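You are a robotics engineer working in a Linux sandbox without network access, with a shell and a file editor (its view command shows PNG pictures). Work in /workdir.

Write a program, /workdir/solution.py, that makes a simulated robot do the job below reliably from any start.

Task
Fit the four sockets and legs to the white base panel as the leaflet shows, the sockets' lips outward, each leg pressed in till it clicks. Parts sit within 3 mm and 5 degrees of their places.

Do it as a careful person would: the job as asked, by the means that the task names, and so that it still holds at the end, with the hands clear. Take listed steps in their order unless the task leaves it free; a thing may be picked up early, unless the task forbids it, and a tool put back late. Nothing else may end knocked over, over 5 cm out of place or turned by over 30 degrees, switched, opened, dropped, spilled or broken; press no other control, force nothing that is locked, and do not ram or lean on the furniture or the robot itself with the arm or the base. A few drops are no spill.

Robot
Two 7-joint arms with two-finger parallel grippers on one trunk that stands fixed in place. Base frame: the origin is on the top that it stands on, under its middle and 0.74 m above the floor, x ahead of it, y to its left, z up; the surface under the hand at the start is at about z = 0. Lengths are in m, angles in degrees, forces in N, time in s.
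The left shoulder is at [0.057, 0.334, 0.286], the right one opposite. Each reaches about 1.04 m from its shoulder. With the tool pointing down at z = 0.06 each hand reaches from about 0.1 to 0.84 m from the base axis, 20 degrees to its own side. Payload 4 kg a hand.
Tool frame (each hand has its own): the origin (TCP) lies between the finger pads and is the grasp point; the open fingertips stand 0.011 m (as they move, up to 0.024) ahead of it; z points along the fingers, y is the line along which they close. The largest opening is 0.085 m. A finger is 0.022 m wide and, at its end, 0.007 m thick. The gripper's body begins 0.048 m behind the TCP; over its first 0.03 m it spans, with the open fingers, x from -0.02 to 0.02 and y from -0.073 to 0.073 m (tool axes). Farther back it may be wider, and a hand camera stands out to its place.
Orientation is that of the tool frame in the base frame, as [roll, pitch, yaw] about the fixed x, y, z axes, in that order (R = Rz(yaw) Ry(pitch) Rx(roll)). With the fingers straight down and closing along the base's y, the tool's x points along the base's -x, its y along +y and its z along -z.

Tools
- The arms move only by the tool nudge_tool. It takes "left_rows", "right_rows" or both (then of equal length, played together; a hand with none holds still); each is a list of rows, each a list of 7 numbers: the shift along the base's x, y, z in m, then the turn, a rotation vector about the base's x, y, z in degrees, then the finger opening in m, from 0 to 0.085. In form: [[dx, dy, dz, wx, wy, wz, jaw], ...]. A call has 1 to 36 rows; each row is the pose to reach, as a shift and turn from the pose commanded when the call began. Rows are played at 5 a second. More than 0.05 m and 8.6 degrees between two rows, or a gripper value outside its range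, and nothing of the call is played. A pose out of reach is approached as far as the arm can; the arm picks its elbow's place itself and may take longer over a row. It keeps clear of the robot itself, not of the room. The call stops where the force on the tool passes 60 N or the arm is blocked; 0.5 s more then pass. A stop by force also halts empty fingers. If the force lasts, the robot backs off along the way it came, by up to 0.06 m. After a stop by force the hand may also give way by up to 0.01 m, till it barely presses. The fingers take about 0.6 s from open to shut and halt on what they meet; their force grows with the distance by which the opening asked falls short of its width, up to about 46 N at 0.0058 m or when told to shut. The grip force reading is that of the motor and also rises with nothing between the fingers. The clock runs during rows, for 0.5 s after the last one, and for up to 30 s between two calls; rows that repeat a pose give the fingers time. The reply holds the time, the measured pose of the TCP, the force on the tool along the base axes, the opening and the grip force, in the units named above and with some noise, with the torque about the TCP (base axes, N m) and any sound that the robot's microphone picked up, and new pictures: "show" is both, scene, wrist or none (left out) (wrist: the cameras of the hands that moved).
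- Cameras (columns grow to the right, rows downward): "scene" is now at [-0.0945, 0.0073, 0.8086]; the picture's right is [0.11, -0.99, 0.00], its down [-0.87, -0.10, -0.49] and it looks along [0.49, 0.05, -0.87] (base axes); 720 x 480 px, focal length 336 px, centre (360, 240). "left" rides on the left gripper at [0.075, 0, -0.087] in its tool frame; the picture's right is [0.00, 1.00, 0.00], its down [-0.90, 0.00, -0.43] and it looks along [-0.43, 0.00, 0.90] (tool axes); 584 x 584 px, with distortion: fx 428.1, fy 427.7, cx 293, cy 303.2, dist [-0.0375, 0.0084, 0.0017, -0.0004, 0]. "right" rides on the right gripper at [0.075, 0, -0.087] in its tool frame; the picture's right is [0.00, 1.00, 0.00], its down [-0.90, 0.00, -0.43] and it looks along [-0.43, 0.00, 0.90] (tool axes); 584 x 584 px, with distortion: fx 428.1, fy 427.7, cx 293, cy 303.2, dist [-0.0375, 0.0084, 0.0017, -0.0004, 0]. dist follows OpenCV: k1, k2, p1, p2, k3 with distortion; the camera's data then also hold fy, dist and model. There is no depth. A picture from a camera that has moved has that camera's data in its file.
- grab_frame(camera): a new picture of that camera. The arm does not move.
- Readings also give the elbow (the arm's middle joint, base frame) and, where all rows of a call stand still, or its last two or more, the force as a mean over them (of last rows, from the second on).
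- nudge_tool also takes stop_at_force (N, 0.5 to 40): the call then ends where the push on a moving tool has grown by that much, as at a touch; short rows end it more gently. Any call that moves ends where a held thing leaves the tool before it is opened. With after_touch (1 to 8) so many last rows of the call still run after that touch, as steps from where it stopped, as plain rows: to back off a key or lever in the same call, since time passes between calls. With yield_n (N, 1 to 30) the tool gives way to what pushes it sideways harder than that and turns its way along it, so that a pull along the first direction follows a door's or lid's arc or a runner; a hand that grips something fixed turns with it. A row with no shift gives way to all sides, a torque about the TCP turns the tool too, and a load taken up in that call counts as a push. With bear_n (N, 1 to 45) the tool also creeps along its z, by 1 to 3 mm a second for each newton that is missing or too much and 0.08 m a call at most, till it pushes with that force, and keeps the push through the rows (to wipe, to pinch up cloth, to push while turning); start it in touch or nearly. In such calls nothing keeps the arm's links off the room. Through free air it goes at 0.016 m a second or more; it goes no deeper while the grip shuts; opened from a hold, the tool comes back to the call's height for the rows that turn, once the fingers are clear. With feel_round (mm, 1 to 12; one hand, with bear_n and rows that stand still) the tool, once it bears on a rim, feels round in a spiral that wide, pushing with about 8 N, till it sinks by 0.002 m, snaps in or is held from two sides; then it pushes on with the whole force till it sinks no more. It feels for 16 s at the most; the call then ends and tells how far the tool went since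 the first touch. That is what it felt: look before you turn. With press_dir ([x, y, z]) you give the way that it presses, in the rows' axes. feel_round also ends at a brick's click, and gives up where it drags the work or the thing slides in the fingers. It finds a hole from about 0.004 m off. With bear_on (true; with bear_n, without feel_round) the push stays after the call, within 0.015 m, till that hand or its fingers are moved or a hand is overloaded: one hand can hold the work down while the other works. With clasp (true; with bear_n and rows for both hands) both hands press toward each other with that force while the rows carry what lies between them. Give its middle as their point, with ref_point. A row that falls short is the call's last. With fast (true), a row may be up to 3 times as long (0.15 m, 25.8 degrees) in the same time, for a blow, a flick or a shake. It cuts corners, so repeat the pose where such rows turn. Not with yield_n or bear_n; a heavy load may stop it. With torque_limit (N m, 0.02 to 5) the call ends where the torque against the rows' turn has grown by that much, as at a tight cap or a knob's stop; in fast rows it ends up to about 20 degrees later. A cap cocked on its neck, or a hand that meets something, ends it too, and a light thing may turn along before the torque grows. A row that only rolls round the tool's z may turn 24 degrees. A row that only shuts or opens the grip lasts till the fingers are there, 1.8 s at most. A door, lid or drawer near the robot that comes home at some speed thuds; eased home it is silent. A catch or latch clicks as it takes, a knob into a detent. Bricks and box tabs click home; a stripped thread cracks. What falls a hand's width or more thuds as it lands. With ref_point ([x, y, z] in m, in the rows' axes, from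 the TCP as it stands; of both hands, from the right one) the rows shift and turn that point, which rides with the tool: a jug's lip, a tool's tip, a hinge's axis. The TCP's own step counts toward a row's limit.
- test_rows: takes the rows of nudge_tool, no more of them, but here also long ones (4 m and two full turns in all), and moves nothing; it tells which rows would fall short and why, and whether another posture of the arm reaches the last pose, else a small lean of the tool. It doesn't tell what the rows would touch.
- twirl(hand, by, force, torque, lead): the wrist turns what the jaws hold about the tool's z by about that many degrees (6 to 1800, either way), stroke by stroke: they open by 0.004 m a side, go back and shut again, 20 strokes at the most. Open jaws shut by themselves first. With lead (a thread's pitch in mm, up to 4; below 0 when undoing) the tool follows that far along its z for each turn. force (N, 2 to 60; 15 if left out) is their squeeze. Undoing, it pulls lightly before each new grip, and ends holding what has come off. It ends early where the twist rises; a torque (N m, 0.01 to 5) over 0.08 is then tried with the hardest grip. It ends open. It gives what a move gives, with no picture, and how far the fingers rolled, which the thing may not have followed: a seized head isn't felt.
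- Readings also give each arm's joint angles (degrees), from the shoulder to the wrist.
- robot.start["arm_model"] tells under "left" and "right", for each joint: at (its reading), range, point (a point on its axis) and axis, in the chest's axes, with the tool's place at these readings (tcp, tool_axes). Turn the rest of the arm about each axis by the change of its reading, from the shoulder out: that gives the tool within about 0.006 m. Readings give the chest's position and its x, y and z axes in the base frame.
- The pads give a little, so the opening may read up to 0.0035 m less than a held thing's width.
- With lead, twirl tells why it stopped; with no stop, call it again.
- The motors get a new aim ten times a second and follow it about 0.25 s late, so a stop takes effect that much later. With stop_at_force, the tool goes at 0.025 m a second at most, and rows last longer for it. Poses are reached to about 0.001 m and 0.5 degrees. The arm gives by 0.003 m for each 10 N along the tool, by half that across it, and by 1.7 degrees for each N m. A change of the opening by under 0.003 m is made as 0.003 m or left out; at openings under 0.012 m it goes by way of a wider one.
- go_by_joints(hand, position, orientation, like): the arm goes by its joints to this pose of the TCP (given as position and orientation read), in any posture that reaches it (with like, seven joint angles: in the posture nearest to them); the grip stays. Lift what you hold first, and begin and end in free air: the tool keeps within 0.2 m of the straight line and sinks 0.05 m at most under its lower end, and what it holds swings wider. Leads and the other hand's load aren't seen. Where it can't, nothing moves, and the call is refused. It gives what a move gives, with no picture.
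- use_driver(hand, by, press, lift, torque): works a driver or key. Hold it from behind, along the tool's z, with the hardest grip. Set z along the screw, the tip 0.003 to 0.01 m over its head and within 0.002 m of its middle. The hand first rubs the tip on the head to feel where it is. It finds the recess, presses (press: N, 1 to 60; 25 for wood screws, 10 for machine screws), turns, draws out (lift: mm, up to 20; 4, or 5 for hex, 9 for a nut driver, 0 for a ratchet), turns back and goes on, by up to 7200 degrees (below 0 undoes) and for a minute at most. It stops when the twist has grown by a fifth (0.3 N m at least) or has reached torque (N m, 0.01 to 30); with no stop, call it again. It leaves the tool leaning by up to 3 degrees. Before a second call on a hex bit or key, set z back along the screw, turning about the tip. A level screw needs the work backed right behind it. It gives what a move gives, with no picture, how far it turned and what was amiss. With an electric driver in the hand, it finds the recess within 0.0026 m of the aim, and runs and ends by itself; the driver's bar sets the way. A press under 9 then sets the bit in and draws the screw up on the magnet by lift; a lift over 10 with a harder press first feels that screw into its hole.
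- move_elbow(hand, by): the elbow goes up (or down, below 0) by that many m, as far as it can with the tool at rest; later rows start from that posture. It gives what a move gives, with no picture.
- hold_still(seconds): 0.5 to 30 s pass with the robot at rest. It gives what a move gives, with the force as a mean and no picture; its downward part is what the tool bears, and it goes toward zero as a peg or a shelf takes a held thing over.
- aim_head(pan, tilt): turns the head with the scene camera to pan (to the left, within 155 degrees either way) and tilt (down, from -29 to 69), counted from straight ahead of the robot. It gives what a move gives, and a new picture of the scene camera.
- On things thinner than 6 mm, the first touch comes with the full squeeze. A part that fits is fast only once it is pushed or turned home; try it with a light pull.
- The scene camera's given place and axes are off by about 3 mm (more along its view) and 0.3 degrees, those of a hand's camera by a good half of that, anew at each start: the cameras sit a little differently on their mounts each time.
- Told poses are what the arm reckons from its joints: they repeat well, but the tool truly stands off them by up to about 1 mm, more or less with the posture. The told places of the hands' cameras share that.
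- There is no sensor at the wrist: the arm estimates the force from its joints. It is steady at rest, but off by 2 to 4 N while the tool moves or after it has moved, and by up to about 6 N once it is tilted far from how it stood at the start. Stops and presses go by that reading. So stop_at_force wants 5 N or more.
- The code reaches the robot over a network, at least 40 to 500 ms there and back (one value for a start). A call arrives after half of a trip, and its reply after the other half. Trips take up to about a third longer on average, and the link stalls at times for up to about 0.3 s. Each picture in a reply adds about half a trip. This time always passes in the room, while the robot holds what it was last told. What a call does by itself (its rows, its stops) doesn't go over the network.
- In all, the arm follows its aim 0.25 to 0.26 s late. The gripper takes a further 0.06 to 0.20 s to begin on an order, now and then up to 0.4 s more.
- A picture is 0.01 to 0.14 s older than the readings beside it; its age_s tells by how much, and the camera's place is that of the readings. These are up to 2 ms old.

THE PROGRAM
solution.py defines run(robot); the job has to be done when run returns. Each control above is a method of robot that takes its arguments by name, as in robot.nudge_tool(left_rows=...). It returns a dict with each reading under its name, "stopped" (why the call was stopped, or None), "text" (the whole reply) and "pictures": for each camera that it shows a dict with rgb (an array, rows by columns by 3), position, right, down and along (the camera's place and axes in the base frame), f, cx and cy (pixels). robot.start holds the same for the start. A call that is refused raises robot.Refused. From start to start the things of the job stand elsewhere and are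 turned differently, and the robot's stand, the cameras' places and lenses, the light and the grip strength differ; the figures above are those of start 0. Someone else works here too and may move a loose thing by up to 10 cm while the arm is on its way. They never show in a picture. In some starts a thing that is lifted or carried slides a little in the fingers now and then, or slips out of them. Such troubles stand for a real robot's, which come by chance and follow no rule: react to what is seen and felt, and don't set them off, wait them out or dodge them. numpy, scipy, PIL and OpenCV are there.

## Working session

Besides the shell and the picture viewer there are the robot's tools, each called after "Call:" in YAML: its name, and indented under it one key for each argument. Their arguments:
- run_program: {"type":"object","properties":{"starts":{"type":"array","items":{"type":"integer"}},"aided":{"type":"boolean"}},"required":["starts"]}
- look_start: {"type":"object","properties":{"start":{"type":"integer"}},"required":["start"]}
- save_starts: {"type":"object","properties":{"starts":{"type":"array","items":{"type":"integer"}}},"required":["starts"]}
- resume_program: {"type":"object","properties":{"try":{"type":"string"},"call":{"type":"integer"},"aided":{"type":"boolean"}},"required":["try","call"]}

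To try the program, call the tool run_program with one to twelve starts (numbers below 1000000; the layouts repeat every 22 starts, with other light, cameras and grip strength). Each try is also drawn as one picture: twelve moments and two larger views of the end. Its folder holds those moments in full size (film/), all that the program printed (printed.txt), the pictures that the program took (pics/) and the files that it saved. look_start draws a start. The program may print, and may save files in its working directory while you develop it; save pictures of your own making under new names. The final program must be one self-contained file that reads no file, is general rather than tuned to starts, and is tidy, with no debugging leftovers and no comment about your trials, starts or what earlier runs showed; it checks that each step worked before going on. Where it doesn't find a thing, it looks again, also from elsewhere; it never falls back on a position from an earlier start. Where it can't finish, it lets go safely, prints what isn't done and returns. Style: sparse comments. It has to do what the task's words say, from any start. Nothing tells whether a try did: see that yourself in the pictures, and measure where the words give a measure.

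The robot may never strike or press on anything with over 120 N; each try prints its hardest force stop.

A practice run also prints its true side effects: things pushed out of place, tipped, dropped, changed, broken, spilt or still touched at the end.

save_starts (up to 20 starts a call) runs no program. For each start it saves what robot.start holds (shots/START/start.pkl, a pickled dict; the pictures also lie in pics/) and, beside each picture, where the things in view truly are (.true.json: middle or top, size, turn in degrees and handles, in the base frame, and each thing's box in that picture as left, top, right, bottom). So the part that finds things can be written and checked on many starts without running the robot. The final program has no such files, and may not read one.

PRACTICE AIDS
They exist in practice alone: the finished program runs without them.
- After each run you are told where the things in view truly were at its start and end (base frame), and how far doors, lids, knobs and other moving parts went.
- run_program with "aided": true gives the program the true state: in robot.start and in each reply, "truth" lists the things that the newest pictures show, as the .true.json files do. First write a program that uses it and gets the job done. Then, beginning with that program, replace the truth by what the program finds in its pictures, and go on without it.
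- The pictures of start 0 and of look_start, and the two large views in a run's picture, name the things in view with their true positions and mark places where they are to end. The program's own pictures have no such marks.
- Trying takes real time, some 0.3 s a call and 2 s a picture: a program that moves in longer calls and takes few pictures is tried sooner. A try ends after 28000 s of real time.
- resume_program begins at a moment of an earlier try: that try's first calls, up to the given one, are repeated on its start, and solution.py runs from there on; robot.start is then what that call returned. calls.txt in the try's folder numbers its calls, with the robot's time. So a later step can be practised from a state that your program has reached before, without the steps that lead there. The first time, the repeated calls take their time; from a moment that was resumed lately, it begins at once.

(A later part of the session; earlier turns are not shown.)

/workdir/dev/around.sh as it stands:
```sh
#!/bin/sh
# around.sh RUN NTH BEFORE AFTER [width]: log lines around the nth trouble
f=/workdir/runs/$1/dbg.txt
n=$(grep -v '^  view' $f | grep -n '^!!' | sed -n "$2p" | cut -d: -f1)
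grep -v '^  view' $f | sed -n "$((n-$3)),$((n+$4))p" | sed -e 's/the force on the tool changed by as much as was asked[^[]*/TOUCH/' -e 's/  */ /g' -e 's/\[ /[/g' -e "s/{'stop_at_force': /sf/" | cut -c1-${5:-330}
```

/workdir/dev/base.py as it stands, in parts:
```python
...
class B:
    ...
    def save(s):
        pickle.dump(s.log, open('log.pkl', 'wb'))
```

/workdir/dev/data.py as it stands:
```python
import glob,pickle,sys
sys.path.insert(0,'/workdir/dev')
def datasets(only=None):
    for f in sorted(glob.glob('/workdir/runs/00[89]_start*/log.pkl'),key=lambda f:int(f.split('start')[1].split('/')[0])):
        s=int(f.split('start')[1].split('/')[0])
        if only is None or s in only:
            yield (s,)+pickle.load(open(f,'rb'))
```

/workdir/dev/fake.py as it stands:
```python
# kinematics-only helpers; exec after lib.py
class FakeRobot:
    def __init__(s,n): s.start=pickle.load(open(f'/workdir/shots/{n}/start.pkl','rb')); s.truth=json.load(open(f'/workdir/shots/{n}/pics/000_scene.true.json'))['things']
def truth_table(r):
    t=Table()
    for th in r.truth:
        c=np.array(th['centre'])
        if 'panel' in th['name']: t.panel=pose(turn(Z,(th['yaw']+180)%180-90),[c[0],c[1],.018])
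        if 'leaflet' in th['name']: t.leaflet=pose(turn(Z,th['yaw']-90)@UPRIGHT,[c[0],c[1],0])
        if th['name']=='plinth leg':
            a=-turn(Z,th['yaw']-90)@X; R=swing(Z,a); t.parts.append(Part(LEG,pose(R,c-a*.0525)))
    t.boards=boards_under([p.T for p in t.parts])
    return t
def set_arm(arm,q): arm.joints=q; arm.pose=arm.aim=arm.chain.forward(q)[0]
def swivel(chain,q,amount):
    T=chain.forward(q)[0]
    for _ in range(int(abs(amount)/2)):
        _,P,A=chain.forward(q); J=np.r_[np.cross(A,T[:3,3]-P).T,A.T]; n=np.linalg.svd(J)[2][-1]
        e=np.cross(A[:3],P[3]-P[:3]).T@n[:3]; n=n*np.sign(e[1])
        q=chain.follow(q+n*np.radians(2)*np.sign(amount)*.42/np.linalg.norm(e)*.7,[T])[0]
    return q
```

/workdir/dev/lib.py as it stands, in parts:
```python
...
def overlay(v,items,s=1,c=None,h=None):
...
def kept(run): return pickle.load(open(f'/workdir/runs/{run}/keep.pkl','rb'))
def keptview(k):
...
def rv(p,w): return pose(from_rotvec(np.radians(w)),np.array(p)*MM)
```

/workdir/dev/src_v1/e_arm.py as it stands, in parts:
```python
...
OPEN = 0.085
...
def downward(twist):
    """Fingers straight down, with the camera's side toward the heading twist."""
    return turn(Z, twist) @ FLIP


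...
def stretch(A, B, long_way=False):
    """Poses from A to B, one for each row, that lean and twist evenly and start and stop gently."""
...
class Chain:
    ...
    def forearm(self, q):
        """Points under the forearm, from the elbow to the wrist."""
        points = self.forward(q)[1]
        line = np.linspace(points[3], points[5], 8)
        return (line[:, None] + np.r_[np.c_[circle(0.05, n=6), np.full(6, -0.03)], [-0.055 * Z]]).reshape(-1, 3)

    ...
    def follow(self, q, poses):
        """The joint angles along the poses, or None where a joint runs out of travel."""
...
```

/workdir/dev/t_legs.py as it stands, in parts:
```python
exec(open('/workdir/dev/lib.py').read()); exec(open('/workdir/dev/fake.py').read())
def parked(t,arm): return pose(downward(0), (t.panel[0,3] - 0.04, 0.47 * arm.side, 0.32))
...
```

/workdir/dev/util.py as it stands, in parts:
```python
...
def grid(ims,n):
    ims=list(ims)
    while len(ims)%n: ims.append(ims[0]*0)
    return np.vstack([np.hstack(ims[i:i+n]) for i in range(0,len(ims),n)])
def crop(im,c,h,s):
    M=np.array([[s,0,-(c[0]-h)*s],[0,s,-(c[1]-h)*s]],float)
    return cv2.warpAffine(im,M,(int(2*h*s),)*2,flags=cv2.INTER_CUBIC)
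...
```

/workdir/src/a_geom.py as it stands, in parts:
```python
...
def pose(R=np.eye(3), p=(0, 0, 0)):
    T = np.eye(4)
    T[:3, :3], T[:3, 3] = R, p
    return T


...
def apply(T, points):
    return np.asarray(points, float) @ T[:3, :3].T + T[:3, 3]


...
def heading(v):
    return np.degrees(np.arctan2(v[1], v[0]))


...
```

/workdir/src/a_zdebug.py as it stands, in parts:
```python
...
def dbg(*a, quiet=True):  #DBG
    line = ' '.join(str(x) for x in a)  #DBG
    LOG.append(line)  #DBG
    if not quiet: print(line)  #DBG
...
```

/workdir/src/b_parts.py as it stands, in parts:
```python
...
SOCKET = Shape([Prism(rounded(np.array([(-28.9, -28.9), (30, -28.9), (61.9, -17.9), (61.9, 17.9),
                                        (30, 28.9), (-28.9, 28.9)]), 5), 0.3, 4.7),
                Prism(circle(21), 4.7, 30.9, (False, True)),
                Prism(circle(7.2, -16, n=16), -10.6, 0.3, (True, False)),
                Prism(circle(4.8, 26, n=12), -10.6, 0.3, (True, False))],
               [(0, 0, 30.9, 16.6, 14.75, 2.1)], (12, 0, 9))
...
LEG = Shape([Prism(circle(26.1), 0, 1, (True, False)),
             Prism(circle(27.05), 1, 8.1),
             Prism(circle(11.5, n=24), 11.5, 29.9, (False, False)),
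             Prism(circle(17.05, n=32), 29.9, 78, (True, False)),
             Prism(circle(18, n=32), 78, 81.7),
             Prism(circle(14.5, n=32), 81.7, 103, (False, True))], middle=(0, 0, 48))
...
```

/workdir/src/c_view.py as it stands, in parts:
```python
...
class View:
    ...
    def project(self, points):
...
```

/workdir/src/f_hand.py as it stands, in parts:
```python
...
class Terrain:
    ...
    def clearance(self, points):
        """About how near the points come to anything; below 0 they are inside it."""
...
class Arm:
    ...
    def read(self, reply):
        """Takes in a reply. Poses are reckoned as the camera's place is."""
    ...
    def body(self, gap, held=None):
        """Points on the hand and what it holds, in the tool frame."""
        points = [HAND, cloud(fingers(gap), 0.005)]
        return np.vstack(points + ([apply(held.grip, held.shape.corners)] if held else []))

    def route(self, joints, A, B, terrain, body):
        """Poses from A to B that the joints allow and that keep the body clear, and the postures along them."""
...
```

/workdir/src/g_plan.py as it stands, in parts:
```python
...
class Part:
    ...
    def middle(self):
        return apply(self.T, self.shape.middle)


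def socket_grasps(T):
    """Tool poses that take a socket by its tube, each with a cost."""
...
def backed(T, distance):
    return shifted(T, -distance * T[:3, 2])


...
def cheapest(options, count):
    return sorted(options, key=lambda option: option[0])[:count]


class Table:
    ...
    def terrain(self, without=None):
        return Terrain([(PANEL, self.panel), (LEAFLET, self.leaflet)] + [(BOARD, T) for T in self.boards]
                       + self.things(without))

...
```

```bash
cd /workdir && cat > dev/stats.py <<'E'
import sys,glob,re
for f in sorted(sum((glob.glob(f'/workdir/runs/{a}*/dbg.txt') for a in sys.argv[1:]),[]),key=lambda f:(f.split('_start')[0],int(f.split('start')[1].split('/')[0]))):
    out=[]
    for l in open(f):
        if l.startswith('== step'):
            w=l.split(); out.append('|'+w[2][0]+w[3][0].upper())
            g=[float(x) for x in re.findall(r'-?\d+\.?\d*',l.split(']')[1].split('[')[1])]
            if w[3]=='leg': out[-1]+='%d'%round(g[2]*-10)
        elif l.startswith('held'):
            s=[float(x) for x in re.findall(r'-?\d+\.?\d*',l.split('slid')[1].split('ratings')[0])]
            d=sum(x*x for x in s[:3])**.5
            if d>2 or s[3]>2: out.append('~%.0fmm/%.0f°'%(d,s[3]))
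        elif l.startswith('!!'): out.append('!'+' '.join(l.split()[3:])[:32])
    print(f.split('/')[3],' '.join(out))
E
python3 dev/stats.py 014 015 | cut -c1-400; cat > dev/show.py <<'E'
# show.py RUN ids... : raw kept views (with the held part's outline)
exec(open('/workdir/dev/lib.py').read())
K=kept(sys.argv[1]); ims=[]
for i in sys.argv[2:]:
    v=keptview(K[int(i)]); im=overlay(v,[v.held] if v.held else []); cv2.putText(im,i,(5,25),0,.8,(255,0,255),2); ims.append(im)
save('a.png',grid(ims,3 if len(ims)!=4 else 2))
E
grep -n "view\|^!!\|^held leg" runs/015_start10/dbg.txt | grep -B3 -A8 "turned 30.2" | cut -c1-60;  grep "view\|^!!" runs/015_start8/dbg.txt | grep -A3 -B1 "^!!"
```

```text
014_start0 |lS |rS |rS |lS ~2mm/6° |lL19 ~4mm/1° |rL19 |lL19 |rL12 !leg left the fingers |rL19 ~4mm/2°
015_start1 |rS |lS |rS |rS |lL19 |rL19 |lL19 |rL19
015_start2 |lS !socket isn't where it was |lS |rS |rS |rS |lL19 |rL19 |lL19 |rL19
015_start3 |lS !socket left the fingers |lS |rS |rS |lS |rL19 |lL19 |lL19 |rL19
015_start4 |rS |lS |lS |rS |lL19 |rL19 |lL12 |rL19
015_start5 |rS |lS |lS |lS !left arm stopped: out of reach |lS !left arm stopped: out of reach |lS !left arm stopped: out of reach |lS !left arm stopped: out of reach |lS !left arm stopped: out of reach |lS !left arm stopped: out of reach |lS !left arm stopped: out of reach |lS !left arm stopped: out of reach |lS !left arm stopped: out of reach !left arm stopped: out of reach !left arm stopped: ou
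015_start6 |lS |rS |lS !socket left the fingers |lS |rS |rL12 |lL19 |rL12 |lL19
015_start7 |lS |rS |rS |rS !right arm stopped: out of reach |rS |lL19 |rL19 |lL19 |rL19
015_start8 |lS ~1mm/5° |rS |lS |rS |lL19 |rL12 |lL12 !leg left the fingers |rL12 !leg left the fingers |rL12
015_start9 |lS |lS |rS |lS |lL19 |rL19 |lL19 |rL19
015_start10 |lS ~1mm/5° |rS ~3mm/5° |lS |rS |lL19 ~11mm/30° ~1mm/12° ~2mm/2° !leg didn't go in ~1mm/5° ~1mm/2° !leg didn't go in !leg left the fingers |rL19 |lL19 ~0mm/2° ~3mm/0° |rL19 |lL25 ~10mm/2° ~1mm/3°
187:  view #38
190:  view #39
195:  view #40
196:held leg slid [-0.7 -0.3 11.1] turned 30.2 ratings [0.04
198:  view #41
199:held leg slid [-0.2  1.2  0.8] turned 11.7 ratings [0.26
202:  view #42
203:held leg slid [ 1.3 -0.4 -1.5] turned 2.2 ratings [0.26 
206:  view #43
207:held leg slid [ 0.1 -0.1 -0.2] turned 1.0 ratings [0.27 
209:!! t250 the leg didn't go in
213:  view #44
  view #54
!! t322 the leg left the fingers
  view #55
  view #56
  view #57
--
  view #59
!! t357 the leg left the fingers
  view #60
  view #61
  view #62
```

```bash
cd /workdir && python3 - <<'E'
exec(open('/workdir/dev/lib.py').read())
K=kept('015_start10'); ims=[]
for i in (39,40,43):
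    v=keptview(K[i]); ims.append(overlay(v,[v.held] if v.held else []))
K=kept('015_start8')
for i in (54,55,56):
    v=keptview(K[i]); im=overlay(v,[v.held] if v.held else [])
    if i>54: im=crop(im,v.project(np.array([.535,.333,.035])),73,4)
    ims.append(im)
save('a.png',grid(ims,3))
E
```

```text
(no output)
```

View /workdir/v/a.png

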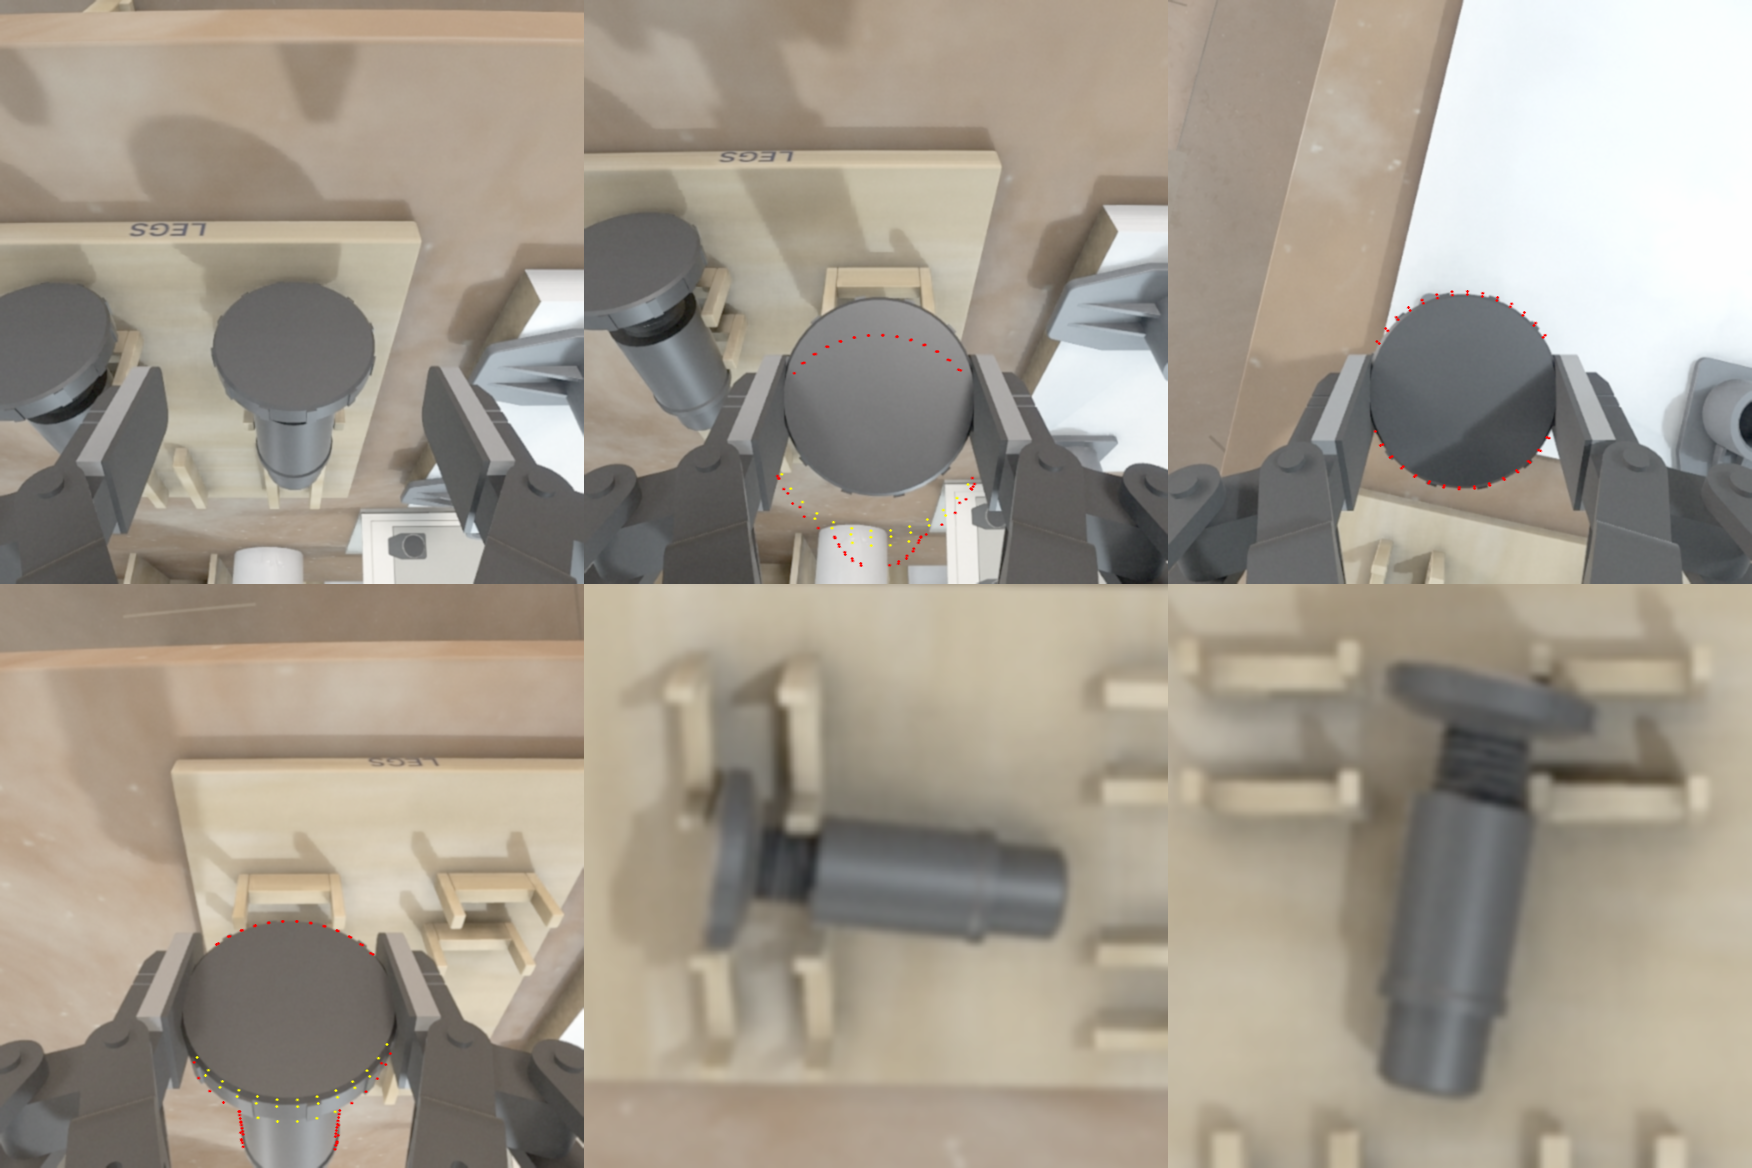

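```bash
cd /workdir
cat >> dev/fake.py <<'E'
import re
def parse_pose(l):
    v=[float(x) for x in re.findall(r'-?\d+\.?\d*',l[l.index('['):])][:6]; return rv(v[:3],v[3:])
def logged_table(run,n):
    r=FakeRobot(n); t=truth_table(r)
    for l in open(f'/workdir/runs/{run}/dbg.txt'):
        if l.startswith('== step'): break
        if l.startswith('found socket'): t.parts.append(Part(SOCKET,parse_pose(l)))
    return r,t
def parked_arms(r,t):
    arms=[Arm(r,'left',1),Arm(r,'right',-1)]
    for arm in arms:
        set_arm(arm,arm.route(arm.joints,arm.aim,pose(downward(0),(t.panel[0,3]-.04,.47*arm.side,.32)),t.terrain(),arm.body(OPEN))[1][-1]); arm.rest=arm.joints
    return arms
E
cat > /tmp/a.py <<'E'
exec(open('/workdir/dev/lib.py').read()); exec(open('/workdir/dev/fake.py').read())
r,t=logged_table('015_start5',5); L,R=parked_arms(r,t)
p=[p for p in t.parts if p.shape is SOCKET and p.middle()[1]<-.39][0]
t.parts=[q for q in t.parts if q is p or q.shape is LEG]
ter=t.terrain(); oth=t.terrain(p)
for cost,G in cheapest(socket_grasps(p.T),44)[::4]:
    hover=backed(G,.08); po,there=R.route(R.joints,R.aim,hover,ter,R.body(OPEN))
    ps=there and R.chain.follow(there[-1],stretch(hover,G))
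    print('%.2f'%cost,round(heading(G[:3,0])),there and np.degrees(there[-1]).round(), ps and np.degrees(ps[-1]).round())
E
python3 /tmp/a.py
```

```text
0.24 68 None None
0.41 96 None None
0.58 126 None None
0.74 158 None None
0.91 -170 None None
1.00 21 None None
1.08 -84 None None
1.16 -98 None None
1.18 48 None None
1.25 158 None None
1.42 -51 None None
```

```bash
cd /workdir && cat >> /tmp/a.py <<'E'
print(np.degrees(R.joints).round())
cost,G=cheapest(socket_grasps(p.T),1)[0]; hover=backed(G,.08)
q=R.joints; R.chain.high=R.chain.high+.5
for T in stretch(R.aim,hover)+stretch(hover,G):
    n=R.chain.follow(q,[T]); 
    if not n: print('fail'); break
    q=n[0]; print(T[:3,3],np.degrees(q).round(),'%.3f %.3f'%(ter.clearance(apply(T,R.body(OPEN))),ter.clearance(R.chain.forearm(q))))
E
python3 /tmp/a.py | tail -17
```

```text
[ 0.427 -0.468  0.314] [-22.  11.  -2.  92.   0.  75.  22.] 0.277 0.030
[ 0.414 -0.462  0.297] [-23.   9.  -3.  99.   1.  69.  28.] 0.259 0.030
[ 0.401 -0.457  0.279] [-23.   6.  -3. 105.   1.  63.  33.] 0.240 0.030
[ 0.388 -0.451  0.262] [-24.   4.  -4. 112.   1.  58.  38.] 0.219 0.030
[ 0.375 -0.445  0.244] [-24.   2.  -5. 118.   1.  51.  44.] 0.179 0.030
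[ 0.362 -0.44   0.227] [-24.   0.  -5. 124.   2.  45.  49.] 0.160 0.030
[ 0.348 -0.434  0.21 ] [-24.  -1.  -5. 129.   2.  39.  54.] 0.141 0.030
[ 0.335 -0.428  0.192] [-24.  -2.  -6. 135.   3.  32.  58.] 0.123 0.030
[ 0.322 -0.423  0.175] [-23.  -2.  -6. 141.   5.  25.  61.] 0.110 0.030
[ 0.309 -0.417  0.157] [-23.  -2.  -7. 147.  10.  17.  61.] 0.097 0.030
[ 0.296 -0.411  0.14 ] [-25.  -1. -11. 153.  28.   8.  48.] 0.097 0.030
[ 0.283 -0.405  0.123] [-27.   3. -16. 159. 121.   7. -42.] 0.082 0.030
[ 0.278 -0.403  0.116] [-30.   6. -21. 161. 137.  12. -59.] 0.076 0.030
[ 0.282 -0.405  0.107] [-31.  10. -23. 162. 142.  18. -65.] 0.066 0.030
[ 0.292 -0.41   0.08 ] [-30.  25. -26. 164. 148.  34. -72.] 0.039 0.308
[ 0.303 -0.416  0.053] [-30.  37. -26. 164. 151.  47. -75.] 0.018 0.281
[ 0.307 -0.417  0.043] [-29.  41. -25. 164. 152.  50. -75.] 0.014 0.272
```

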